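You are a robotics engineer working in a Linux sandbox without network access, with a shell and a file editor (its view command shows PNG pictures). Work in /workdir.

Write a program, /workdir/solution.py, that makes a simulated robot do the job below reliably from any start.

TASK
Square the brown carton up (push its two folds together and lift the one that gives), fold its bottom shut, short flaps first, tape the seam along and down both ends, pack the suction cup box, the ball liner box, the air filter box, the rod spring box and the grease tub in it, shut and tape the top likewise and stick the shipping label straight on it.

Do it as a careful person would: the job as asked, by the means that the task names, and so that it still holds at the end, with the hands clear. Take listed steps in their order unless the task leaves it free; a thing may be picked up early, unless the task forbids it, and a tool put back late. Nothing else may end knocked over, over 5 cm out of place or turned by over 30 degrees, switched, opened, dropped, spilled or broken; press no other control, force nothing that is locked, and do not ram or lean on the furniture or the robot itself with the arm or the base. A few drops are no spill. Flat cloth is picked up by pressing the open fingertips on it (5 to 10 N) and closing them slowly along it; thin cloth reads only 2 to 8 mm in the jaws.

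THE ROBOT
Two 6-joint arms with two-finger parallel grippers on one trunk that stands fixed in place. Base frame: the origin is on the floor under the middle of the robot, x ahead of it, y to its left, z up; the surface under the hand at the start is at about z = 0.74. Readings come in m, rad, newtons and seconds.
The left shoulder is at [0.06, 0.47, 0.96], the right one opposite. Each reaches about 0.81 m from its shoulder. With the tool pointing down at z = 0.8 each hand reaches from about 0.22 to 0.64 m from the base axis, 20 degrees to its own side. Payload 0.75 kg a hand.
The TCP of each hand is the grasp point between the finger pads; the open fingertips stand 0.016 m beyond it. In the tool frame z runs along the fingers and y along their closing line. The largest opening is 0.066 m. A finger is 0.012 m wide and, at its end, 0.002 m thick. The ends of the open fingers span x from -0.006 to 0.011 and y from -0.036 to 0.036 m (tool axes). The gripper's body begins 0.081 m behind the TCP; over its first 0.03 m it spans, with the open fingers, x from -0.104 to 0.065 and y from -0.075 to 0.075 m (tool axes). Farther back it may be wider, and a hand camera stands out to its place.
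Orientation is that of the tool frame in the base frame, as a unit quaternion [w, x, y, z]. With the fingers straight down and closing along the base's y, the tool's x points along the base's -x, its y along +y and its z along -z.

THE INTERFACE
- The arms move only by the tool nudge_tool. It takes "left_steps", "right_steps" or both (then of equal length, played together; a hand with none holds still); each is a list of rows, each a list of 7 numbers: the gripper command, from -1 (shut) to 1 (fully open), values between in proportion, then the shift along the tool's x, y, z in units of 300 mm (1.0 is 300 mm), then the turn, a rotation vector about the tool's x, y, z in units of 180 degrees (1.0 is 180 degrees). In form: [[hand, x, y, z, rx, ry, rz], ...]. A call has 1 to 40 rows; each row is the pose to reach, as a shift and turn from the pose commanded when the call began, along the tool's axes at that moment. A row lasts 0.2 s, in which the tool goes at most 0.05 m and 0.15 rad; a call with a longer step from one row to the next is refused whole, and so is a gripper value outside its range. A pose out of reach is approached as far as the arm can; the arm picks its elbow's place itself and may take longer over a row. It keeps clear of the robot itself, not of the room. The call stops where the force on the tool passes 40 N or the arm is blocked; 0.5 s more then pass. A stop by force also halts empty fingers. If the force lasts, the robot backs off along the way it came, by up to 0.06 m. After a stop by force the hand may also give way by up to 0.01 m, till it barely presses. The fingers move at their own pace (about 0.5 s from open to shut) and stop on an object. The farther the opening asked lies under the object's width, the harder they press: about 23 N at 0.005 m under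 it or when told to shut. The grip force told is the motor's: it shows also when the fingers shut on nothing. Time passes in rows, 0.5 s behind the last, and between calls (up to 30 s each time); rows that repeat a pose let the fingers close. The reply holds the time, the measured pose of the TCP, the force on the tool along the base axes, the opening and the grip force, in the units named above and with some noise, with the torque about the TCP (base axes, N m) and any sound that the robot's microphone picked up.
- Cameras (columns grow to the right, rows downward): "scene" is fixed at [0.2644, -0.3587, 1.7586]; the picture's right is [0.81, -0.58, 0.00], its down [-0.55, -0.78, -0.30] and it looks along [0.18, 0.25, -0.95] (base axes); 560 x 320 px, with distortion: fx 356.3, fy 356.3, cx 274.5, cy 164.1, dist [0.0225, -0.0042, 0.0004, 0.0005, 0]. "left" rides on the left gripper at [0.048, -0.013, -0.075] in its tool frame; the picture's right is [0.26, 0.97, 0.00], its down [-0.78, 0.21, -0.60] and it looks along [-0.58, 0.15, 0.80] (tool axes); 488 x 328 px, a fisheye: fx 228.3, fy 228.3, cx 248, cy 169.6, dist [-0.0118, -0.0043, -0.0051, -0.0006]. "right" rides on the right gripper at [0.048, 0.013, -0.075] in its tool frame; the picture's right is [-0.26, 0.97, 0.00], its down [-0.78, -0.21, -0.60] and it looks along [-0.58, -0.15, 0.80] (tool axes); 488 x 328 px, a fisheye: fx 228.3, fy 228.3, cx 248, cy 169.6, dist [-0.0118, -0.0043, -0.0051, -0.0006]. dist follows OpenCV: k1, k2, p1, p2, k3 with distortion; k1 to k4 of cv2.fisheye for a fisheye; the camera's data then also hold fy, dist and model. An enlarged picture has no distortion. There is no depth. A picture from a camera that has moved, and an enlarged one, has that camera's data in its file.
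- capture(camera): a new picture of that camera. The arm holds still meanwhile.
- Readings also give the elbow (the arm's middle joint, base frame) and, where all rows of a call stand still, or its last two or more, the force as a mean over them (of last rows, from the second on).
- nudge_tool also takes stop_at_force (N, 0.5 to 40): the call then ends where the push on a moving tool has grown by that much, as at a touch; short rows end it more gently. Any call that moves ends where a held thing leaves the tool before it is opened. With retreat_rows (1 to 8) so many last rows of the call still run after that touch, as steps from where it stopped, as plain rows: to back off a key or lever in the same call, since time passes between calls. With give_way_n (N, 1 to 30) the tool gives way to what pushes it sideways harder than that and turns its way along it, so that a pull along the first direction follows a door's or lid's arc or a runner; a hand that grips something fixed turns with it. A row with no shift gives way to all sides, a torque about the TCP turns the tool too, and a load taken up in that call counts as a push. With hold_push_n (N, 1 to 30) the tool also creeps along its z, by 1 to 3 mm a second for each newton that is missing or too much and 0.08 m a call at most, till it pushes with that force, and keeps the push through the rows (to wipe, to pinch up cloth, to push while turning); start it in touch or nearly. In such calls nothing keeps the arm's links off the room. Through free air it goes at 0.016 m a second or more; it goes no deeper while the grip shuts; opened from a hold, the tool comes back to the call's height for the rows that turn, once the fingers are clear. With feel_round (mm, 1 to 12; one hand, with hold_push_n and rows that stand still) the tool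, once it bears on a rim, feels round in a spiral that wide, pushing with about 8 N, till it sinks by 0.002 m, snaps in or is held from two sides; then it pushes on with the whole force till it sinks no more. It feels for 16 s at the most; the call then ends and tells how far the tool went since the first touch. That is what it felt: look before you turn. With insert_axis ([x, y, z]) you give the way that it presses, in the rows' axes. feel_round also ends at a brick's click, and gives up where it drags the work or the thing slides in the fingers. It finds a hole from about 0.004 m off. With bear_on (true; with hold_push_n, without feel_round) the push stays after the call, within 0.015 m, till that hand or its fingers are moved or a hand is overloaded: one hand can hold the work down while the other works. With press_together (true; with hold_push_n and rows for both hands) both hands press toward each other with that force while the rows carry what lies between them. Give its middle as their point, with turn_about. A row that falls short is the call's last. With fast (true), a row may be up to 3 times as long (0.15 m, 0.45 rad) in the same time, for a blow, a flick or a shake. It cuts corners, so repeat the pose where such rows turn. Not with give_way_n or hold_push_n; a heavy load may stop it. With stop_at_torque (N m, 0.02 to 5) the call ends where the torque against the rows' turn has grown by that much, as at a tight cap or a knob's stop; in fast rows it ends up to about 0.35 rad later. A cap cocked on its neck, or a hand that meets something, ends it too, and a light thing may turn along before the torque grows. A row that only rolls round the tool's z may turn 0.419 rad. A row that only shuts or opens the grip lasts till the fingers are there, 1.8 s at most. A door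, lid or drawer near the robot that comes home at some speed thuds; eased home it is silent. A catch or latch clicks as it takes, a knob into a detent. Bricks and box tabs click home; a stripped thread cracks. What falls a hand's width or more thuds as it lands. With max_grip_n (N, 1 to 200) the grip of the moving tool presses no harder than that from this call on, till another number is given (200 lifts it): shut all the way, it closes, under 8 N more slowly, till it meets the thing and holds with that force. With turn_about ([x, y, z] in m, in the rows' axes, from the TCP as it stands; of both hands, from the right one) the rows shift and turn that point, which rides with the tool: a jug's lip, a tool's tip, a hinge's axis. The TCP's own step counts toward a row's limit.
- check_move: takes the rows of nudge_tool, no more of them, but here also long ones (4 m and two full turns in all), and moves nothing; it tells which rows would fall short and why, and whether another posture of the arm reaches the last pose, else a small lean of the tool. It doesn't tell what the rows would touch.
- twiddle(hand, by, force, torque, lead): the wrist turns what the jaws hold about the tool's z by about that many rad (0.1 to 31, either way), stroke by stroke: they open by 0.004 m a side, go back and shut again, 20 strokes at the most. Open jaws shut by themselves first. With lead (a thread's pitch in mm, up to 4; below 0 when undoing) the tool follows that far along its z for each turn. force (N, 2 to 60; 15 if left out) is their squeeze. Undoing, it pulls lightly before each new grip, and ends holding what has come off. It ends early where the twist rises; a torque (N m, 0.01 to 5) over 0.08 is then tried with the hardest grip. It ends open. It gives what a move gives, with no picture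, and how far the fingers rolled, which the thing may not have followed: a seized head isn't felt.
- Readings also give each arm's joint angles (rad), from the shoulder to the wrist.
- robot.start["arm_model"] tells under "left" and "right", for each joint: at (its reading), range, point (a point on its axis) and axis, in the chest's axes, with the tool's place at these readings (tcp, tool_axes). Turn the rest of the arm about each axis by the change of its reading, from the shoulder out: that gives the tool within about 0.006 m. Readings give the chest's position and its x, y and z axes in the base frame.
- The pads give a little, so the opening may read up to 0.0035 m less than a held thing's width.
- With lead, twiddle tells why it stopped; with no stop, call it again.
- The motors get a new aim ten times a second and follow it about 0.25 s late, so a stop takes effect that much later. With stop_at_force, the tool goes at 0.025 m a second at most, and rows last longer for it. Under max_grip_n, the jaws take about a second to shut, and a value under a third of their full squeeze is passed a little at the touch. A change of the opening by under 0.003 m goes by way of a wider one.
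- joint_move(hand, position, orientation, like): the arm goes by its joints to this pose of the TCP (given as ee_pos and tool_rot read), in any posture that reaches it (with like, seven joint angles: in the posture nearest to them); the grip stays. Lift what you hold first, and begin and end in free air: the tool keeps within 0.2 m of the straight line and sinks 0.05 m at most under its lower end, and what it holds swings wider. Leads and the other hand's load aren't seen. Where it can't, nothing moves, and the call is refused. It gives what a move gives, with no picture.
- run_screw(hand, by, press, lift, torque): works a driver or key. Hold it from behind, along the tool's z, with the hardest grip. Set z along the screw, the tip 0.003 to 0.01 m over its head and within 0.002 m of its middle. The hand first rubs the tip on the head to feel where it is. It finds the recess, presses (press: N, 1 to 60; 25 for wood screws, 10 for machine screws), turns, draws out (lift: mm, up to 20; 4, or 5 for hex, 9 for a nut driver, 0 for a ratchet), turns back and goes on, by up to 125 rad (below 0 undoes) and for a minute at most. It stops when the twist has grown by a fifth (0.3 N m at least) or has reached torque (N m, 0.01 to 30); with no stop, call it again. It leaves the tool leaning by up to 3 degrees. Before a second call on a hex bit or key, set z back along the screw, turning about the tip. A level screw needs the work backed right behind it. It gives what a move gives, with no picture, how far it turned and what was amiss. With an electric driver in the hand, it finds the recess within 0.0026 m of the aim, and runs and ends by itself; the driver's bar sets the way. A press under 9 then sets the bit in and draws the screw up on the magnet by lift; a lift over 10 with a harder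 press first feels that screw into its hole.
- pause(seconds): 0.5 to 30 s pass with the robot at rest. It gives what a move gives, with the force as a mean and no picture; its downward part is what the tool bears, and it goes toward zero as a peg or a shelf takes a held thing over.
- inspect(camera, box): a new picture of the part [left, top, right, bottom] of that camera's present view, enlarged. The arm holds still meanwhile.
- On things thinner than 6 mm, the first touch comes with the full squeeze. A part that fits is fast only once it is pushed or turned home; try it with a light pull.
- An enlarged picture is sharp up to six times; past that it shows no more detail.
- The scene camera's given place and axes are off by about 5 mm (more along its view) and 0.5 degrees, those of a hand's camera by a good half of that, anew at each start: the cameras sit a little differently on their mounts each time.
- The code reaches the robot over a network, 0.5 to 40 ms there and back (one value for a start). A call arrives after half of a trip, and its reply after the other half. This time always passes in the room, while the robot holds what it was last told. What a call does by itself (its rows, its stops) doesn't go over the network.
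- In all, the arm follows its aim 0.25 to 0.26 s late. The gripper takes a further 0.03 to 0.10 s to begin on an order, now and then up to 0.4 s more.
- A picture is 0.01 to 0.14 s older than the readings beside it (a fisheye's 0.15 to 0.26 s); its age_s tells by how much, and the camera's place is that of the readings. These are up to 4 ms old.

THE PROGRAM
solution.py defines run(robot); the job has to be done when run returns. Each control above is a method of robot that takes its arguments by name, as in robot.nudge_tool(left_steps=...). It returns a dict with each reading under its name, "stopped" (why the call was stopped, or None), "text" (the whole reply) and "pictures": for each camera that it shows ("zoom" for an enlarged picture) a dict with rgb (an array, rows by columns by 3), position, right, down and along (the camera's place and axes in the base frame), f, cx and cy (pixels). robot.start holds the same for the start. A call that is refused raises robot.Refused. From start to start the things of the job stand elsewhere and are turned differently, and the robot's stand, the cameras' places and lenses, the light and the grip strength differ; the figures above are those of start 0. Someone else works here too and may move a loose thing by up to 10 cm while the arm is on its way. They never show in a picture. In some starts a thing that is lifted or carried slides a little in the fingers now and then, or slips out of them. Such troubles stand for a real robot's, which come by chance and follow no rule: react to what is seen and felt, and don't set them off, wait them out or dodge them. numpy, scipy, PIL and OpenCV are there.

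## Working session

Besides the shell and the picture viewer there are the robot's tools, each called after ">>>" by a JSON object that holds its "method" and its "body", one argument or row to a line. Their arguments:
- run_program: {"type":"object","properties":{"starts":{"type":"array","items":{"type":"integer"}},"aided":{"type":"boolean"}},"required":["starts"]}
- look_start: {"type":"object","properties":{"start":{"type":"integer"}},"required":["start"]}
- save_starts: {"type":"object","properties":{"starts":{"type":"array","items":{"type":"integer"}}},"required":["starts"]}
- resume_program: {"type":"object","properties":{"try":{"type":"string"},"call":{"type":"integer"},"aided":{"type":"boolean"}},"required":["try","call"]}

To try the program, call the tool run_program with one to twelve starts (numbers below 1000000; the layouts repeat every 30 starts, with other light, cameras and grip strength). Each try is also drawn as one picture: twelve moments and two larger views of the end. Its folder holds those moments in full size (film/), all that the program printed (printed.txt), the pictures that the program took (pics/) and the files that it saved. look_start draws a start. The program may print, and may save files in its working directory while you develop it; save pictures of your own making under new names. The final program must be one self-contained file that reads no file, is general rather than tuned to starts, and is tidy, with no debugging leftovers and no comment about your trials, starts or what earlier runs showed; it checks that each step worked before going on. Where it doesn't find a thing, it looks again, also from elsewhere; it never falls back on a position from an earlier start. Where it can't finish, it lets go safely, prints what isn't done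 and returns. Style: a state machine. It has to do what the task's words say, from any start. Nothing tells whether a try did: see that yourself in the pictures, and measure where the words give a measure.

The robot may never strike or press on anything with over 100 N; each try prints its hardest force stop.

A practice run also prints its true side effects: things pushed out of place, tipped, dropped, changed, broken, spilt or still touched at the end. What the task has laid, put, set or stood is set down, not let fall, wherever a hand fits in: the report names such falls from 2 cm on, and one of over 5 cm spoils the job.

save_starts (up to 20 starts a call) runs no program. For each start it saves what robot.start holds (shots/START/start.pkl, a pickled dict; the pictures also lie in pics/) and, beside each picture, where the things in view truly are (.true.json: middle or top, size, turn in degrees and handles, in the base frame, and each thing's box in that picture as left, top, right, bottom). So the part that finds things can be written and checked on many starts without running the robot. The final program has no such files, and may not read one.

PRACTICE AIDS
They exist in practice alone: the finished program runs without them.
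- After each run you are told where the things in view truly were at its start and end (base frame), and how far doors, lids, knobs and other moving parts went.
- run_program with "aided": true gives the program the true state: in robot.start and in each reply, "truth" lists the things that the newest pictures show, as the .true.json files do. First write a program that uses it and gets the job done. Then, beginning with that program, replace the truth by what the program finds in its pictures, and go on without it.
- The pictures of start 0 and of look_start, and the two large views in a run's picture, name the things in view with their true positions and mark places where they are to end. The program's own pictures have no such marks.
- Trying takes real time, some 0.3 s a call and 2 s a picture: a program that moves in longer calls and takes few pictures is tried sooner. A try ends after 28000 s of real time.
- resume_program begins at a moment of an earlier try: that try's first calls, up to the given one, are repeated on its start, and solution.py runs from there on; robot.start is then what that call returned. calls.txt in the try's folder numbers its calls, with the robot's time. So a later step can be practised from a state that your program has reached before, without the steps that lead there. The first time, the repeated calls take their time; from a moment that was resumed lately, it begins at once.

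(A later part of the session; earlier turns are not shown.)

```bash
cd /workdir; wc -l f/*.py; ls runs | tail -15; cat f/g_job.py
```

```text
   141 f/a_geometry.py
   314 f/b_arms.py
   123 f/c_things.py
   414 f/d_vision.py
   360 f/e_moves.py
   348 f/f_bench.py
   434 f/g_job.py
   154 f/z_dev.py
  2288 total
067_start5
067_start7
067_start9
068_start3
069_start3
070_start0
070_start1
070_start10
070_start12
070_start13
070_start17
070_start3
070_start5
070_start8
070_start9


# ---------------------------------------------------------------- the job, as a state machine

class Job(Bench):
    """Each state looks at what it works on, does its part, checks it and names the next state."""

    TRIES = 4

    def __init__(self, robot):
        super().__init__(robot)
        self.shots, self.flat_goal, self.packed = [], None, []
        self.turned, self.seat, self.gun_place, self.swing = False, None, None, 0

    def run(self, state='survey'):
        failures = Counter()
        for _ in range(150):
            try:
                state = getattr(self, state)()
            except Trouble as trouble:
                print(f'{state}: {trouble}')
                stage = state, self.turned, len(self.packed)
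                failures[stage] += 1
                self.let_go()
                if failures[stage] >= self.TRIES:
                    break
                state = self.AFTER_TROUBLE.get(state, state)
            if state == 'done':
                print('The carton is packed, taped and labelled.')
                return
        print(f'Not done: the job stopped at "{state}" on the carton\'s {"top" if self.turned else "bottom"}.')

    AFTER_TROUBLE = {'slide_flat': 'make_room', 'square_up': 'make_room', 'tape': 'fold_long', 'lay_label': 'take_label'}

    def let_go(self):
        """Put down the gun, free both hands and take them out of the way."""
        for hand in HANDS:
            arm = self.arms[hand]
            for _ in range(2):
                try:
                    if hand == 'right' and self.seat:
                        self.arms.move(0.06, right=raised(arm.goal, 0.04))
                        self.put_gun_back()
                    arm.load = []
                    if arm.goal[0][2] < 1.02:
                        self.arms.grip(hand, min(OPEN, max(arm.opening, arm.width + 0.012)), 3)
                        p, R = arm.goal
                        back = p - 0.04 * R[:, 2] + 0.01 * UP
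                        self.arms.move(0.06, **{hand: [(back, R), (back + 0.05 * UP, R)]})
                except Trouble as trouble:
                    print(f'letting go: {trouble}')
                try:
                    self.go(hand, self.parks(hand)[0])
                    break
                except Trouble as trouble:
                    print(f'letting go: {trouble}')

    # ---- where the carton is worked on

    def standing_place(self):
        return Carton(max(0.41, self.near + 0.11), -0.115, 102, 0, 0, 0, 0, 0, Carton.ON_FLAPS)

    def closing_place(self, top):
        return self.standing_place()._replace(x=0.43 if top else max(0.4, self.near + 0.09), y=-0.135, yaw=144 if top else 147)

    def packing_place(self):
        return Carton(max(0.41, self.near + 0.1), -0.155, 128, 0, 0, 0, 0, 0, Carton.ON_BOTTOM)

    # ---- states

    def survey(self):
        self.near, self.left, self.room = fit_room(self.look(outline_of([WORK_AREA]), 1, allowed=0))
        self.find_goods()
        self.find_label()
        self.find_gun()
        self.find_flat()
        self.extra = [block((0.25, 0.7), (-0.5, 0.3), (TABLE, 0.77))]
        return 'show_fingers'

    def show_fingers(self):
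        self.shots = []
        for hand in HANDS:
            arm = self.arms[hand]
            for posture in self.showing_postures(hand):
                self.go(hand, posture)
                self.arms.grip(hand, OPEN, 1)
                self.shots.append((hand, arm.angles, arm.width, self.shown(self.enlarged(arm.tip[None], 0.075), masked=False)))
            self.go(hand, self.parks(hand)[0])
        self.learn(self.shots, [], 0.022)
        if self.learn(self.shots, [], 0.003) > 0.002:
            raise Trouble('the fingertips do not show where the joints put them')
        self.extra = []
        return 'touch_table'

    def touch_table(self):
        self.find_goods()
        self.find_flat()
        touches = []
        for hand in HANDS:
            for key in self.touching_keys(hand):
                self.perform([stroke(0.12, **{hand: [raised(key, 0.1), raised(key, 0.03)]})], **{hand: 1})
                self.touch(hand, key)
                touches.append((hand, self.arms[hand].angles))
                self.arms.move(**{hand: raised(key, 0.1)})
            self.go(hand, self.parks(hand)[0])
        self.learn(self.shots, touches, 0.002)
        self.shots = []
        return 'make_room'

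    def make_room(self):
        """Choose where to open the carton, and move the goods that would be in the way or out of reach later on."""
        self.find_goods()
        self.find_gun()
        self.find_flat()
        packing = self.packing_place()._replace(left=SPREAD_REST, right=SPREAD_REST)
        later = [Box(place.centre + UP * TABLE, rotz(place.yaw), V(HALF_LENGTH + 0.02, half, 0.05))
                 for place, half in ((self.standing_place(), HALF_WIDTH + 0.02), (self.closing_place(False), HALF_WIDTH + 0.035),
                                     (packing, HALF_WIDTH + 0.075))]
        self.flat_goal, swept = self.place_to_open(later)
        taken = swept + later

        def merit(good, box):
            """How well a good could be taken from a place when its turn comes, or None."""
            solids = Solids(self.room + placed([FEEDER], *self.label[:2]) + packing.bulk() + [
                self.goods[other] for other in GOODS[GOODS.index(good) + 1:]])
            ways = self.grasps('right', good, box, solids, packing_grasps(good)) or \
                self.grasps('left', good, box, solids, relay_grasps(good))
            return ways[0][0] if ways else None

        for _ in range(2 * len(GOODS)):
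            blocking = [good for good in GOODS if Solids(taken).gap(good_shape(good, self.goods[good])) < 0]
            amiss = blocking + [good for good in GOODS if good not in blocking and merit(good, self.goods[good]) is None]
            if not amiss or not self.shift_one(amiss, taken, merit):
                break
            self.find_goods()
        if blocking:
            raise Trouble(f'there is no way to move the {blocking[0].name}')
        return 'slide_flat'

    def shift_one(self, goods, taken, merit):
        """Move one of these goods, or else a neighbour that hems one in; whether there was a way."""
        around = [self.goods[good]._replace(half=V(0.07, 0.07, 0.05)) for good in goods]
        neighbours = [good for good, box in self.goods.items() if good not in goods and Solids(around).gap(corners(box)) < 0]
        for good in goods + neighbours:
            if way := self.plan_shift(good, HANDS, taken + around * (good in neighbours), merit):
                self.shift(good, *way)
                return True
        return False

    def place_to_open(self, later):
        """The place for the flat carton that needs the least moving of it and of the goods, and the room that it sweeps."""
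        flat, gun = self.tube, Solids(placed(GUN_BOXES, *self.gun))
        fixed = Solids(self.room[2:] + placed([FEEDER], *self.label[:2]) + placed(GUN_BOXES, *self.gun))
        shapes = [shape for good, box in self.goods.items() if Solids(later).gap(shape := good_shape(good, box)) > 0]

        def slab(tube, margin):
            return Box(tube.middle, rotz(tube.yaw), FLAT_HALF + V(margin, margin, 0.03))

        def sweep(goal):
            way = [slab(mix(flat, goal, share), 0.008) for share in (0.5, 1)] if goal != flat else []
            return way + [Box(goal.fold - goal.along * 0.027, rotz(goal.yaw), V(0.048, 0.066, 0.05))]

        def rim(tube):
            return skin(slab(tube, 0)._replace(half=FLAT_HALF * FLAT), 0.04) + UP * 0.004

        options = []
        for (dx, dy), turn in itertools.product(grid(0.12, 0.015), range(-45, 46, 5)):
            yaw = flat.yaw + turn
            goal = Tube(*(flat.middle + V(dx, dy, 0) - heading(yaw) * norm((flat.middle - flat.fold) * FLAT))[:2].tolist(), yaw, flat.angle)
            if math.hypot(dx, dy) < 0.001 and not turn:
                options.append((-0.4, flat))
            elif -105 < yaw < -60 and min(goal.x, (goal.fold + goal.along * 0.4)[0]) > self.near + 0.07:
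                options.append((10 * math.hypot(dx, dy) + abs(turn) / 40, goal))
        found, room = [], min(0.006, fixed.gap(rim(flat)))
        for cost, goal in sorted(options):
            if found and cost > min(found)[0]:
                break
            margin = 0.004 if goal == flat or self.flat_goal else 0.012
            if self.strength(goal) < 18.5 + 100 * margin or gun.gap(hand_points(*beside_folds(goal, 0)[1][:3])) < margin or \
                    min(fixed.gap(rim(mix(flat, goal, share))) for share in (0.5, 1)) < room - 1e-6:
                continue
            solids = Solids(sweep(goal))
            cost += sum(solids.gap(shape) < 0 for shape in shapes)
            if found and cost > min(found)[0]:
                continue
            tube = opened(goal)
            works = [[together(0, [beside_folds(goal, 0)])] + raising_walls(goal), standing(tube, self.standing_place())]
            works += [dragging(flat, goal, self.arms.shoulders)] if goal != flat else []
            if all(map(self.reaches, works)):
                found.append((cost, goal))
        if not found:
            raise Trouble('there is no place to open the carton')
        return min(found)[1], sweep(min(found)[1])

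    def slide_flat(self):
        if self.flat_goal == self.tube:
            return 'square_up'
        self.perform(dragging(self.tube, self.flat_goal, self.arms.shoulders), left=0, right=0)
        self.tube = self.flat_goal
        return 'make_room'

    def strength(self, flat):
        return min(self.arms[hand].strength(key[0], flat.along) for hand, key in zip(HANDS, beside_folds(flat, 0)))

    def square_up(self):
        flat, arms = self.tube, self.arms
        start = [together(0.12, [beside_folds(flat, 0.1), beside_folds(flat, 0.03)])]
        self.approach(start + [together(0, [squeezing(flat, (0, 0), 0, 0)])] + raising_walls(flat), left=0, right=0)
        self.play(start)
        floors = []
        for hand, key in zip(HANDS, beside_folds(flat, 0)):
            self.touch(hand, key)
            floors.append(arms[hand].tip[2] - TABLE)
            arms.move(0.03, **{hand: raised(key, floors[-1] + 0.001)})
        if max(map(abs, floors)) > 0.006:
            raise Trouble('a finger came down on the carton')
        self.play([stroke(0.02, left=fold_key(flat, 'left', -0.016, floors[0] - 0.002, press=5)),
                   together(0.02, [squeezing(flat, floors, 8, 0)], 2)])
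        span = norm(arms.left.tip - arms.right.tip)
        for push in np.linspace(14, min(self.strength(flat), 22), 3):
            self.play([together(0.03, [squeezing(flat, floors, 9, 0.03), squeezing(flat, floors, push, 0.03)], 2),
                       together(0.02, [squeezing(flat, floors, push, 0.055)], 2)])
            if norm(arms.left.tip - arms.right.tip) < span - 0.0055:
                break
        else:
            self.play([together(0.03, [squeezing(flat, floors, 7, 0.055), squeezing(flat, floors, 7, 0.004), beside_folds(flat, 0.005)])])
            raise Trouble('the fold did not give')
        self.play(raising_walls(flat, floors))
        self.tube = opened(flat)
        return 'stand_up'

    def stand_up(self):
        self.find_tube()
        goal = self.standing_place()
        strokes = standing(self.tube, goal)
        self.approach(strokes, left=0, right=0)
        self.play(strokes)
        self.tube, self.carton = None, goal
        return 'fold_short'

    def align(self, goal):
        """Slide the standing carton to a place."""
        for _ in range(3):
            if norm(self.carton.centre - goal.centre) < 0.014 and abs(self.carton.yaw - goal.yaw) < 4:
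                return
            self.perform(pulling(self.carton, goal), right=1)
            self.carton = mix(self.carton, self.carton._replace(x=goal.x, y=goal.y, yaw=goal.yaw), 1)
            self.find_carton(left=(-40, 20), right=(-40, 20))

    def fold_short(self):
        self.find_carton(left=(-40, 20), right=(-40, 20))
        if not self.reaches(folding_short(self.carton)):
            self.align(self.standing_place())
        self.perform(folding_short(self.carton), left=0, right=0)
        self.carton = self.carton._replace(near=SHORT_REST, far=SHORT_REST, skew=self.carton.skew / 3)
        self.find_carton(near=(0, 76), far=(0, 76))
        if min(self.carton.near, self.carton.far) < 45:
            raise Trouble('a short flap did not stay folded')
        return 'fold_long'

    def fold_long(self):
        self.find_carton(left=(-40, 56), right=(-40, 56))
        self.align(self.closing_place(self.turned))
        carton = self.carton
        self.perform(folding_left(carton) + folding_right(carton), right=1, left=-1)
        self.carton = carton._replace(near=90, far=90, left=90, right=90)
        self.find_carton(free=['left'])
        self.perform(straddling(self.carton), left=1)
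        self.arms.move(0.1, right=[flap_press(carton, 0, 0.04, OPEN), flap_press(carton, -0.1, 0.1, OPEN)])
        return 'take_gun'

    def take_gun(self):
        self.find_gun(free=['right'])
        arm, (p, R) = self.arms.right, self.gun
        waist = bearing(PICKED.tool(p, R)[0] - arm.kin.shoulder)
        twist, middle = max(0, waist + 9 - bearing(R[:, 0])), p + R @ V(PICKED.along, 0.035, 0)
        self.gun_place = place = middle + rotz(twist) @ (p - middle), rotz(twist) @ R
        key = (*gun_arc(place, 0, 0), 0.055)
        lift = [gun_arc(place, angle, angle / 4) for angle in range(10, 61, 10)]
        self.approach([stroke(0, right=[raised(key, 0.1), key, *lift])], right=1)
        self.arms.move(right=raised(key, 0.045), hold=1)
        if self.has_moved('right', 'red', p + GUN_LOOKS[0][1] @ R.T):
            raise Trouble('the tape gun has been moved')
        self.arms.settle('right')
        self.arms.move(0.04, right=key, hold=1)
        self.arms.settle('right')
        self.arms.grip('right', 0)
        self.check_gun()
        self.gun, self.seat = None, DROOPED
        self.arms.move(0.08, right=lift)
        arm.load = placed(GUN_BOXES, *self.seat.gun(np.zeros(3), np.eye(3)))
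        self.arms.glide('right', arm.aim - V(0, 0.2, 0, 0, 0, 0))
        self.check_gun()
        return 'tape'

    def check_gun(self):
        if not 0.017 < self.arms.right.width < 0.026:
            self.seat, self.arms.right.load = None, []
            raise Trouble('the tape gun is not in the hand')

    def measure_seat(self):
        """Show the gun to the scene camera, to learn how it sits in the hand."""
        arm, options = self.arms.right, []
        solids = Solids(self.obstacles() + self.arms.left.boxes())
        for x, y, z, yaw, lean in itertools.product((0.44, 0.52), (-0.44, -0.36, -0.28), (0.9, 0.97), (130, 160), (30, 50, 70)):
            p, R = gun_upright(V(x, y, z), heading(yaw), lean)
            q = self.posture('right', [self.seat.tool(p, R)], 1)[0]
            if q is not None and arm.kin.ease(q) > 0.1 and solids.gap(arm.points(q)) > 0.03:
                points = p + np.vstack([shape for _, shape in GUN_LOOKS]) @ R.T
                uv = self.view.project(points)
                hidden = Solids(arm.boxes(q, bare=True) + self.arms.left.boxes()).hide(points, self.view.eye, 0.005)
                lost = (hidden | (uv < 5).any(1) | (uv > self.view.size - 5).any(1)).mean()
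                options.append((lost - 0.3 * unit(self.view.eye - p) @ R[:, 2], tuple(q)))
        for _, q in sorted(options)[:2]:
            self.go('right', V(*q))
            self.arms.grip('right', 0, 2)
            picture = self.shown(self.enlarged(outline_of(placed(GUN_BOXES, *self.seat.gun(*arm.pose))), 0.03), masked=False)
            if seat := fit_seat(picture, arm.pose):
                self.seat = seat
                arm.load = placed(GUN_BOXES, *seat.gun(np.zeros(3), np.eye(3)))
                return
        raise Trouble('the tape gun is not to be seen in the hand')

    def tape(self):
        self.measure_seat()
        self.find_carton(free=[])
        carton = self.carton
        far, top, near = taping(carton, self.seat)
        self.approach(far + top + near, right=1)
        self.arms.settle('right')
        self.arms.heard.clear()
        self.play(far)
        p, R = self.arms.left.goal
        self.arms.move(0.08, left=[(p + UP * 0.05, R), (p + UP * 0.08 + carton.along * 0.05 + carton.across * 0.12, R)])
        self.perform(steadying(carton), left=1)
        self.play(top + near)
        self.check_gun()
        self.arms.move(0.08, left=raised(self.arms.left.goal, 0.1))
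        self.put_gun_back()
        if self.arms.heard.count('rip') < 6:
            raise Trouble('the tape did not run off the roll')
        return 'take_label' if self.turned else 'turn_over'

    def put_gun_back(self):
        lower = [gun_arc(self.gun_place, angle, max(0, angle - 40) / 2) for angle in (55, 45, 40, 30, 20, 10, 5, 0)]
        self.approach([stroke(0, right=[raised(lower[0], 0.06), *lower])], right=1)
        self.arms.move(0.06, right=lower, hold=1)
        self.arms.grip('right', 0.05)
        self.gun, self.seat, self.arms.right.load = self.gun_place, None, []
        self.arms.move(right=raised(lower[-1], 0.12))

    def turn_over(self):
        self.find_carton()
        goal = self.packing_place()._replace(skew=-self.carton.skew)
        self.perform(turning_over(self.carton, goal), left=0, right=0)
        self.carton, self.turned = goal, True
        return 'spread'

    def spread(self):
        self.find_carton(left=(-70, 20), right=(-70, 20))
        self.perform(spreading(self.carton), left=0, right=0)
        self.carton = self.carton._replace(left=SPREAD_REST, right=SPREAD_REST)
        self.find_carton(left=(-76, 0), right=(-76, 0))
        if max(self.carton.left, self.carton.right) > -40:
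            raise Trouble('a long flap did not stay out')
        return 'pack'

    def pack(self):
        """Put the next good in its slot; the left hand first brings over one that the right hand cannot take."""
        def ways(good, box):
            return self.grasps('right', good, box, Solids(self.obstacles(but=good)), packing_grasps(good))

        good = GOODS[len(self.packed)]
        for _ in range(3):
            self.find_good(good)
            if found := ways(good, self.goods[good]):
                break
            way = self.plan_shift(good, ['left'], [], lambda good, box: (ways(good, box) or [[None]])[0][0])
            if not way:
                raise Trouble(f'there is no way to bring the {good.name} over')
            self.shift(good, *way)
            self.go('left', self.parks('left')[0])
        else:
            raise Trouble(f'the {good.name} is still out of reach')
        self.find_carton(free=['left'])
        x, y, turn, lean, roll = good.slot
        place = self.carton.centre + rotz(self.carton.yaw) @ V(x, y, 0) / 1000
        slot = good_box(good, *place[:2], self.carton.yaw, TABLE + 0.011 + abs(sind(roll)) * good.size[1] / 2000)
        key = good_key(slot, Grasp(turn, lean, roll))
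        self.take('right', good, found[0][1])
        self.put('right', good, key, 0.985 - key[0][2], min(OPEN, good.size[1] / 1000 + 0.008))
        self.packed.append(good)
        return 'pack' if len(self.packed) < len(GOODS) else 'gather'

    def gather(self):
        self.find_carton()
        self.perform(gathering(self.carton), left=0, right=0)
        self.carton = self.carton._replace(left=-12, right=-12)
        self.find_carton(left=(-70, 20), right=(-70, 20))
        if min(self.carton.left, self.carton.right) < -36:
            raise Trouble('a long flap is still out')
        return 'fold_short'

    def take_label(self):
        self.find_carton()
        self.find_label()

        def room(swing):
            return min(0.008, self.room_for('left', peeling(self.label, swing), self.obstacles()),
                       self.room_for('left', sum(labelling(self.carton, swing), []), self.room))

        self.swing = max((0, 10, -10, 20, -20, 30, -30, 40), key=room)
        strokes = peeling(self.label, self.swing)
        self.approach(strokes, left=0)
        self.play(strokes[:1])
        self.arms.settle('left')
        self.play(strokes[1:])
        return 'lay_label'

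    def lay_label(self):
        laying, dabbing = labelling(self.carton, self.swing)
        self.approach(laying + dabbing, left=0)
        self.play(laying[:1])
        self.arms.settle('left')
        self.play(laying[1:])
        self.perform(dabbing, right=1)
        for hand in HANDS:
            self.go(hand, self.parks(hand)[0])
        return 'done'


def run(robot):
    cv2.setNumThreads(1)
    Job(robot).run()
```

```bash
cd /workdir; cat f/e_moves.py
```

```text
# ---------------------------------------------------------------- the hands' work, as lists of strokes

Stroke = namedtuple('Stroke', 'speed ways hold may_stop', defaults=[False])
POINT = V(0, 0, TIP[2])
OUTSIDE = HALF_LENGTH + CARD / 2
TUBE_SLIDE, TUBE_REST = 0.122, 84       # how far squaring slides the carton, and the angle that it springs back to
SHORT_REST, SPREAD_REST = 68, -63       # where flaps come to rest after being bent right in or right out


def stroke(speed, hold=0, **ways):
    return Stroke(speed, {hand: [way] if isinstance(way, tuple) else way for hand, way in ways.items()}, hold)


def together(speed, pairs, hold=0):
    return stroke(speed, hold, left=[pair[0] for pair in pairs], right=[pair[1] for pair in pairs])


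def home(part):
    """The same stroke, where meeting a firm stop is as good as getting to its end."""
    return part._replace(may_stop=True)


def keys_of(strokes, hand):
    return [key for part in strokes for key in part.ways.get(hand, [])]


def mix(start, end, share):
    """A carton or tube part of the way from one place to another."""
    return end._replace(x=start.x + share * (end.x - start.x), y=start.y + share * (end.y - start.y),
                        yaw=start.yaw + share * wrap(end.yaw - start.yaw))


def dragging(flat, goal, shoulders):
    """Both hands press on the flat carton and slide it."""
    def both(share, up, press=0, pull=0):
        tube, keys = mix(flat, goal, share), []
        for along, shoulder in zip((0.03, 0.3), shoulders):
            aside = 0.085 * (norm((shoulder - flat.fold - flat.along * along) * FLAT) > 0.68) * np.sign(cross(flat.along, shoulder - flat.fold)[2])
            start, end, now = (place.fold + rotz(place.yaw) @ V(along, aside, 0) for place in (flat, goal, tube))
            toward = (shoulder - start) * FLAT
            R = leaning(toward, np.interp(norm(toward), (0.5, 0.72), (5, 45)), toward)
            keys.append((*tip_at(now + UP * (0.009 + up), R, 0), pull * (end - start) / max(norm(end - start), 0.015) - press * UP))
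        return keys

    return [together(0.1, [both(0, 0.08), both(0, 0.015)]), together(0.03, [both(0, -0.001), both(0, -0.001, 7)], 1),
            together(0.06, [both(share, -0.001, 7, 4) for share in np.linspace(0.25, 1, 4)], 2),
            together(0.02, [both(1, 0), both(1, 0.008)]), together(0.1, [both(1, 0.08)])]


def fold_key(flat, hand, along, up, lean=None, push=0, press=0, tip=TIP):
    """An open hand beside a fold of the flat carton, pushing toward the other fold and pressing down."""
    toward = flat.along * (1 if hand == 'right' else -1)
    if lean is None:
        lean = 8 if hand == 'right' else 27
    return (*tip_at(flat.fold + flat.along * along + UP * up, leaning(toward, lean, toward), OPEN, tip), -push * toward - press * UP)


def beside_folds(flat, up):
    return [fold_key(flat, 'left', -0.016, up), fold_key(flat, 'right', 0.409, up)]


def squeezing(flat, floors, push, lift):
    """The left hand stops its fold on the table while the right one pushes the other in and lifts it."""
    return [fold_key(flat, 'left', -0.003, floors[0] - 0.002, push=push, press=5),
            fold_key(flat, 'right', 0.396 - 0.15 * lift, floors[1] + lift, push=push)]


def raising_walls(flat, floors=(0, 0)):
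    """The right hand takes the rising fold up and well past square, so that it springs back square."""
    def slide(angle):
        return TUBE_SLIDE * (cosd(45) - cosd(np.clip(angle, 45, 105))) / (cosd(45) - cosd(105))

    def behind(angle, push):
        if angle <= 45:
            return squeezing(flat, floors, push, 0)[0]
        up = np.interp(angle, (50, 70, 90), (0.009, 0.018, 0.025))
        return fold_key(flat, 'left', slide(angle) + (up - 0.007) * cosd(angle) / sind(angle), up,
                        np.interp(angle, (50, 70, 105), (27, 33, 58)), push)

    def corner(angle, overlap, press, push=0):
        return fold_key(flat, 'right', slide(angle) - overlap + 0.232 + 0.16 * cosd(angle), 0.004 + 0.16 * sind(angle) - press,
                        np.interp(angle, (30, 60, 100), (8, 0, -32)), push, tip=V(-0.005, 0, 0))

    def both(angle):
        push = np.interp(angle, (30, 60, 105), (13, 7, 3))
        return behind(angle, push), corner(angle, 0.003, np.interp(angle, (80, 105), (0, 0.006)), push)

    p, R, *_ = behind(105, 0)
    return [together(0.04, [both(angle) for angle in (32, 45, 52, 60, 70, 80, 90, 100, 105)], 1),
            stroke(0.06, left=[(p - flat.along * back + UP * up, R) for back, up in ((0.03, 0.015), (0.07, 0.04), (0.14, 0.08))],
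                   right=[corner(angle, 0.008, 0.007) for angle in (112, 118, 122)]),
            home(stroke(0.03, 2, right=[corner(angle, 0.004, 0.007) for angle in (128, 135)])),
            stroke(0.04, right=[corner(angle, 0, -0.002) for angle in range(124, 79, -11)]),
            stroke(0.08, right=corner(80, -0.02, -0.052))]


def opened(flat):
    return Tube(*(flat.fold + flat.along * TUBE_SLIDE)[:2].tolist(), flat.yaw, TUBE_REST)


def standing(tube, goal):
    """Both hands squeeze the tube by its ends and tip it up, so that its bottom flaps point upward."""
    def both(share, z, tilt, gap=-0.004):
        along = heading(tube.yaw + share * wrap(goal.yaw + 180 - tube.yaw))
        centre = (tube.middle + share * (goal.centre - tube.middle)) * FLAT + UP * z
        keys = []
        for inward, turn, cone, opening in ((along, tilt, 30, OPEN), (-along, 0.15 * tilt - 12, 27, 0)):
            side = rot(-along, turn) @ UP
            R = frame(inward * cosd(cone) - side * sind(cone), -side)
            keys.append((*tip_at(centre - inward * (OUTSIDE + gap), R, opening, POINT), inward * 8 * (gap < 0)))
        return keys

    low, high = tube.middle[2], TABLE + FLAT_HALF[1]
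    carry = [both(share, np.interp(share, (0.15, 0.45, 0.8, 1), (low + 0.04, 0.91, 0.91, high + 0.015)),
                  -45 + 90 * (share - 0.15) / 0.85) for share in np.linspace(0.15, 1, 7)]
    return [together(0.1, [both(0, low + 0.08, -45, 0.035), both(0, low, -45, 0.025)]), together(0.03, [both(0, low, -45, 0), both(0, low, -45)], 1),
            together(0.08, carry), together(0.03, [both(1, high, 45)], 1), together(0.04, [both(1, high, 45, 0), both(1, high, 45, 0.025)]),
            together(0.1, [both(1, high + 0.08, 30, 0.04)])]


def folding_short(carton):
    """Both short flaps are pushed in at once, as far as they go."""
    def both(angle, gap=0.0, up=0.0):
        keys = []
        for side, leans, aside in (('near', (35, 30, 28), 0.12), ('far', (22, 15, 12), 0.22)):
            out = carton.hinge(side)[1]
            z = -(UP + out * math.tan(math.radians(np.interp(angle, (0, 90, 135), leans))) - carton.across * aside)
            reach = np.interp(angle, (0, 90, 140), (0.06, 0.055, 0.06))
            point = carton.on_flap(side, angle, reach, 0.004 + gap) + carton.across * 0.015 + UP * up
            keys.append(tip_at(point, frame(z, -carton.across), 0))
        return keys

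    start = min(carton.near, carton.far)
    return [together(0.1, [both(start, 0.02, 0.05), both(start, 0.02)]),
            together(0.05, [both(angle) for angle in np.linspace(start, 115, 9)]), home(together(0.05, [both(130), both(145)], 2)),
            together(0.05, [both(angle) for angle in (110, 85, 60)]), together(0.1, [both(45, 0.02, 0.05)])]


def pulling(carton, goal):
    """The right hand pinches the right long flap and slides the carton by it."""
    def pinch(share, reach, opening):
        place = mix(carton, goal, share)
        return tip_at(place.on_flap('right', carton.right, reach), leaning(place.across, carton.right, place.along), opening)

    return [stroke(0.08, right=[pinch(0, 0.12, 0.05), pinch(0, 0.046, 0.05)]), stroke(0.1, 4, right=pinch(0, 0.046, 0)),
            stroke(0.07, 2, right=[pinch(share, 0.048, 0) for share in np.linspace(0, 1, 7)]),
            stroke(0.1, 2, right=pinch(1, 0.048, 0.04)), stroke(0.1, right=pinch(1, 0.125, 0.04))]


def flap_pinch(carton, side, angle, opening, back=0.0, press=0.0):
    """The left hand at the near end of a long flap."""
    hinge, out, _ = carton.hinge(side)
    turn = rot(cross(out, UP), angle)
    return tip_at(hinge - UP * press + turn @ (carton.along * (0.095 + back) + UP * (0.05 + 0.3 * back)),
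                  turn @ leaning(carton.along, 66, carton.along), opening)


def flap_press(carton, across, up, opening):
    """The right hand's fingertips on the long flaps."""
    return tip_at(carton.at(-0.03, across, CARD / 2 + up), leaning(carton.along, 0, carton.along), opening)


def folding_left(carton):
    """The right hand holds the short flaps down while the left one folds the left flap over them; the right one takes it over."""
    def fold(angles):
        return [flap_pinch(carton, 'left', angle, 0, press=0.004) for angle in angles]

    t, start = carton.along, carton.left
    R = rot(t, -20) @ leaning(-t, 28, -carton.across)
    wedge = tip_at(carton.at(0.055, 0.008, -0.012), R, OPEN, TIP + LEFT * math.copysign(0.034, R[:, 1] @ t))
    out = [(wedge[0] + unit(UP * 0.88 - t * 0.47) * away, R) for away in (0.035, 0.12)]
    return [stroke(0.08, left=[raised(flap_pinch(carton, 'left', start, 0.04, 0.07), 0.02), flap_pinch(carton, 'left', start, 0.04, 0.05)],
                   right=[raised(wedge, 0.14), raised(wedge, 0.05)]),
            stroke(0.04, 1, left=flap_pinch(carton, 'left', start, 0.04), right=wedge),
            stroke(0.1, 4, left=flap_pinch(carton, 'left', start, 0)),
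            stroke(0.04, 1, left=fold(np.linspace(start, 52, 7))),
            stroke(0.04, left=fold([55]), right=out[0]), stroke(0.12, right=out[1]),
            stroke(0.1, 1, left=fold([60, 70, 78]), right=flap_press(carton, 0.028, 0.09, 0)),
            stroke(0.12, right=flap_press(carton, 0.028, 0.025, 0)), stroke(0.03, 1, right=flap_press(carton, 0.028, 0.003, 0)),
            stroke(0.1, 2, left=flap_pinch(carton, 'left', 78, 0.012)), stroke(0.05, left=flap_pinch(carton, 'left', 78, 0.012, 0.05)),
            stroke(0.03, 1, right=flap_press(carton, 0.028, -0.012, 0))]


def folding_right(carton):
    """The left hand folds the right flap, and the right hand opens to hold both."""
    start = carton.right
    return [stroke(0.12, left=[flap_pinch(carton, 'left', 40, 0.04, 0.06), flap_pinch(carton, 'right', start, 0.04, 0.06)]),
            stroke(0.05, 1, left=flap_pinch(carton, 'right', start, 0.04)), stroke(0.1, 4, left=flap_pinch(carton, 'right', start, 0)),
            stroke(0.04, 1, left=[flap_pinch(carton, 'right', angle, 0, press=0.004) for angle in np.linspace(start, 76, 9)]),
            stroke(0.05, right=[flap_press(carton, 0.028, 0.012, 0), flap_press(carton, 0.042, 0.05, 0)]),
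            stroke(0.1, 2, right=flap_press(carton, 0.042, 0.05, OPEN)),
            stroke(0.04, 1, right=[flap_press(carton, across, up, OPEN)
                                   for across, up in ((0.02, 0.048), (0.016, 0.03), (0.004, 0.015), (0, 0.003))]),
            stroke(0.1, 2, left=flap_pinch(carton, 'right', 78, 0.012)), stroke(0.05, left=flap_pinch(carton, 'right', 78, 0.012, 0.05)),
            stroke(0.03, 1, right=flap_press(carton, 0, -0.018, OPEN)),
            stroke(0.12, left=raised(flap_pinch(carton, 'right', 60, 0.012, 0.09), 0.05))]


def straddling(carton):
    """The left hand presses both long flaps down at the near end."""
    key = tip_at(carton.at(0.07, 0, CARD / 2), leaning(carton.along, 35, carton.along), OPEN)
    return [stroke(0.1, 1, left=[(key[0] + carton.along * 0.04 + UP * 0.07, *key[1:]), raised(key, 0.018)]),
            stroke(0.03, 1, left=raised(key, -0.022))]


def steadying(carton):
    """The left hand presses on the left flap, out of the gun's way."""
    toward = carton.across * cosd(40) + carton.along * sind(40)
    key = tip_at(carton.at(0, 0.05, CARD / 2), leaning(toward, 55, toward), 0)
    return [stroke(0.1, left=[raised(key, 0.08), raised(key, 0.02)]), stroke(0.03, 1, left=raised(key, -0.025))]


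class Seat(namedtuple('Seat', 'droop along across')):
    """How the gun sits in the right hand: it swings about the pads till its handle bears on the hand."""

    def tool(self, p, R):
        """The tool's pose for a pose of the gun."""
        return p + R @ V(self.along, 0.035, self.across), R @ frame(V(sind(self.droop), 0, -cosd(self.droop)), AHEAD)

    def gun(self, p, R):
        offset, turn = self.tool(np.zeros(3), np.eye(3))
        return p - R @ turn.T @ offset, R @ turn.T


PICKED, DROOPED = Seat(10, -0.1875, -0.0035), Seat(48, -0.195, -0.004)


def fit_seat(picture, tool):
    """The gun's seat in a hand that has this pose, or None."""
    def score(x):
        p, R = Seat(*x).gun(*tool)
        return picture.support(*roll_lines(p, R, picture.eye), 1.5).mean() + gun_match(picture, p, R, GUN_LOOKS[2:])

    starts = itertools.product(range(30, 71, 2), (-0.203, -0.195, -0.187), (-0.009, -0.003, 0.003, 0.009))
    best = climb(score, max(starts, key=score), V(0.5, 0.001, 0.001))
    return Seat(*best.tolist()) if score(best) > 0.7 else None


def gun_arc(gun, angle, turn):
    """The hand on the handle, when the gun is tipped up on its head by an angle."""
    p, R = PICKED.tool(*gun)
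    head = (gun[0] + gun[1] @ V(0.0105, 0.034, 0)) * FLAT + UP * (TABLE + 0.003)
    return head + rot(gun[1][:, 1], angle) @ (p - head), rotz(turn) @ R


def gun_upright(point, travel, lean):
    """The pose of the gun with its roller on a point and its handle leaning the way that it travels."""
    u, v = -travel * sind(lean) - UP * cosd(lean), -travel * cosd(lean) + UP * sind(lean)
    return point, np.column_stack([u, v, cross(u, v)])


def taping(carton, seat):
    """The roller's way: up the far end and onto the top; along the rest of the top; down the near end and off."""
    def roller(speed, *places):
        return stroke(speed, 1, right=[seat.tool(*gun_upright(carton.at(along, 0, CARD / 2 + up), carton.along, lean))
                                       for along, up, lean in places])

    wall, top = OUTSIDE + ROLLER_RADIUS, ROLLER_RADIUS - 0.008
    steep = 82 if carton.crease == Carton.ON_FLAPS else 72
    return ([roller(0.1, (-0.17, 0.06, 10), (-0.17, 0.02, 18), (-0.16, -0.058, 12)), roller(0.04, (0.035 - wall, -0.058, 12)),
             roller(0.012, (0.035 - wall, -0.04, 18), (0.035 - wall, -0.004, 18), (0.02 - wall, 0.002, 16),
                    (0.004 - OUTSIDE, top, 13), (0.02 - OUTSIDE, top, 12)),
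             roller(0.02, (-0.04, top, 12))],
            [roller(0.025, (0.04, top, 28), (OUTSIDE - 0.005, top, 46))],
            [roller(0.04, (OUTSIDE + 0.01, top, 50), (OUTSIDE + 0.04, 0.004, 66), (OUTSIDE + 0.038, -0.003, steep)),
             roller(0.03, (wall - 0.02, -0.003, steep)), roller(0.012, (wall - 0.02, -0.055, steep)),
             roller(0.05, (wall + 0.008, -0.055, steep), (OUTSIDE + 0.035, 0, 70), (OUTSIDE + 0.04, 0.06, 55)),
             roller(0.1, (0, 0.12, 25))])


def turning_over(carton, goal):
    """Both hands squeeze the carton by its ends; the right one turns it half round about the left fingertips."""
    def both(place, z, turn, gap, cone):
        t = place.along
        side, cone = rot(t, -turn) @ UP, cone * cosd(turn)
        behind = heading(np.interp(place.yaw, (118, 140), (148, 158)))
        return [tip_at(place.centre + t * (OUTSIDE + gap) + UP * z, leaning(behind, 60, -UP), 0),
                tip_at(place.centre - t * (OUTSIDE + gap) + UP * z, frame(t * cosd(cone) - side * sind(cone), side), OPEN)]

    low, high, top = 0.809, 0.855, 0.925
    middle = mix(carton, goal, 0.5)._replace(yaw=118)
    return [together(0.1, [both(carton, high + 0.075, 0, 0.016, 80), both(carton, high, 0, 0.018, 65)]),
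            together(0.03, [both(carton, high, 0, -0.012, 65)], 1),
            together(0.06, [both(carton, high + 0.02, 0, -0.012, 65), both(middle._replace(yaw=125), top - 0.03, 0, -0.012, 50),
                            both(middle, top, 10, -0.012, 40)]),
            together(0.08, [both(middle, top, turn, -0.012, 38) for turn in range(20, 181, 10)]),
            together(0.06, [both(mix(middle, goal, 0.5), top - 0.03, 180, -0.012, 40), both(goal, low + 0.03, 180, -0.012, 42)]),
            together(0.03, [both(goal, low - 0.002, 180, -0.012, 42)], 1), together(0.04, [both(goal, low, 180, 0.02, 42)]),
            together(0.12, [both(goal, low + 0.12, 180, 0.03, 50)])]


def spreading(carton):
    """Both long flaps are bent right out, to let the hand into the carton."""
    def both(angle, reach=0.055, gap=0.0):
        t, m, lean = carton.along, carton.across, np.interp(-angle, (0, 90), (25, 20))
        return [tip_at(carton.on_flap(side, angle, reach, -0.005 - gap) + t * 0.06, R, 0)
                for side, R in (('left', leaning(m + 1.2 * t, lean + 15, t)), ('right', leaning(-m, lean, -m)))]

    start = min(carton.left, carton.right, 0)
    return [together(0.08, [both(start, 0.125, 0.01), both(start, 0.1, 0.022), both(start, gap=0.022)]),
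            together(0.045, [both(angle) for angle in np.linspace(start, -110, 8)]), home(together(0.045, [both(-122), both(-135)], 2)),
            together(0.05, [both(angle) for angle in (-110, -85, -60, -40)]),
            together(0.1, [[raised(key, 0.08) for key in both(-40)]])]


def gathering(carton):
    """Both long flaps are pushed back past upright."""
    def both(angle, reach=None):
        t, m = carton.along, carton.across
        reach = reach or np.interp(angle, (-80, -50, 0), (0.08, 0.065, 0.055))
        return [tip_at(carton.on_flap('left', angle, reach, 0.004) + t * 0.085,
                       leaning(0.35 * m + t, np.interp(angle, (-50, 30), (66, 55)), t), 0),
                tip_at(carton.on_flap('right', angle, reach, 0.004) + t * 0.065,
                       leaning(-m, np.interp(angle, (-60, 0), (28, 22)), -m), OPEN)]

    return [together(0.08, [[raised(key, 0.1) for key in both(-85, 0.105)], both(-85, 0.105)]),
            together(0.045, [both(angle) for angle in range(-80, 26, 15)], 2), together(0.05, [both(0), both(-30)]),
            together(0.1, [[raised(key, 0.08) for key in both(-45, 0.07)]])]


Grasp = namedtuple('Grasp', 'turn lean roll')


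def good_key(box, grasp):
    """The hand round the upper part of a good, closing across its width."""
    R = box.axes @ rotz(grasp.turn) @ rot(AHEAD, grasp.roll) @ rot(LEFT, grasp.lean) @ np.diag([-1., 1., -1.])
    return box.centre + UP * (box.half[2] - 0.002 - 0.008 * (1 - cosd(grasp.lean))), R


def label_key(point, ahead, swing, opening):
    """The left hand with its fingers one over the other, pointing a little below level and swung about their closing line."""
    return tip_at(point, frame(ahead * cosd(26) - UP * sind(26), cross(ahead, UP)) @ rot(LEFT, swing), opening)


def peeling(label, swing):
    """The left hand pinches the label's free end and draws it off the feeder."""
    def key(along, up, opening):
        return label_key(label.centre + label.axes[:, 0] * (along - LABEL_HALF[0]) + UP * up, label.axes[:, 0], swing, opening)

    return [stroke(0.12, left=[key(-0.06, 0.09, 0.03), key(-0.04, 0.005, 0.03)]), stroke(0.04, 1, left=key(0.012, 0, 0.03)),
            stroke(0.1, 4, left=key(0.012, 0, 0)), stroke(0.035, left=[key(-0.04, 0.01, 0), key(-0.11, 0.04, 0)]),
            stroke(0.08, left=key(-0.11, 0.15, 0))]


def labelling(carton, swing):
    """The left hand lays the label on the left flap, and the right one dabs it down."""
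    def hold(along, up, opening=0):
        return label_key(carton.at(along - 0.009, LABEL_HALF[1], up), -carton.along, swing, opening)

    def dab(along):
        key = tip_at(carton.at(along, LABEL_HALF[1]), leaning(-carton.along, 12, carton.along), 0.04)
        return [stroke(0.08, right=[raised(key, 0.05), raised(key, 0.012)]), stroke(0.03, 2, right=raised(key, -0.009)),
                stroke(0.06, right=raised(key, 0.05))]

    return ([stroke(0.08, left=[hold(0.024, 0.12), hold(0.024, 0.075)]),
             stroke(0.03, 1, left=[hold(0.026, 0.058), hold(0.037, 0.035), hold(0.043, 0.013)])],
            [*dab(-0.042), *dab(-0.008)[:2], stroke(0.1, 2, left=hold(0.043, 0.015, 0.008)), stroke(0.03, left=hold(0.08, 0.026, 0.008)),
             stroke(0.1, left=hold(0.14, 0.14, 0.008)), dab(-0.008)[2], *dab(0.025), *dab(0.046), *dab(-0.042)])
```

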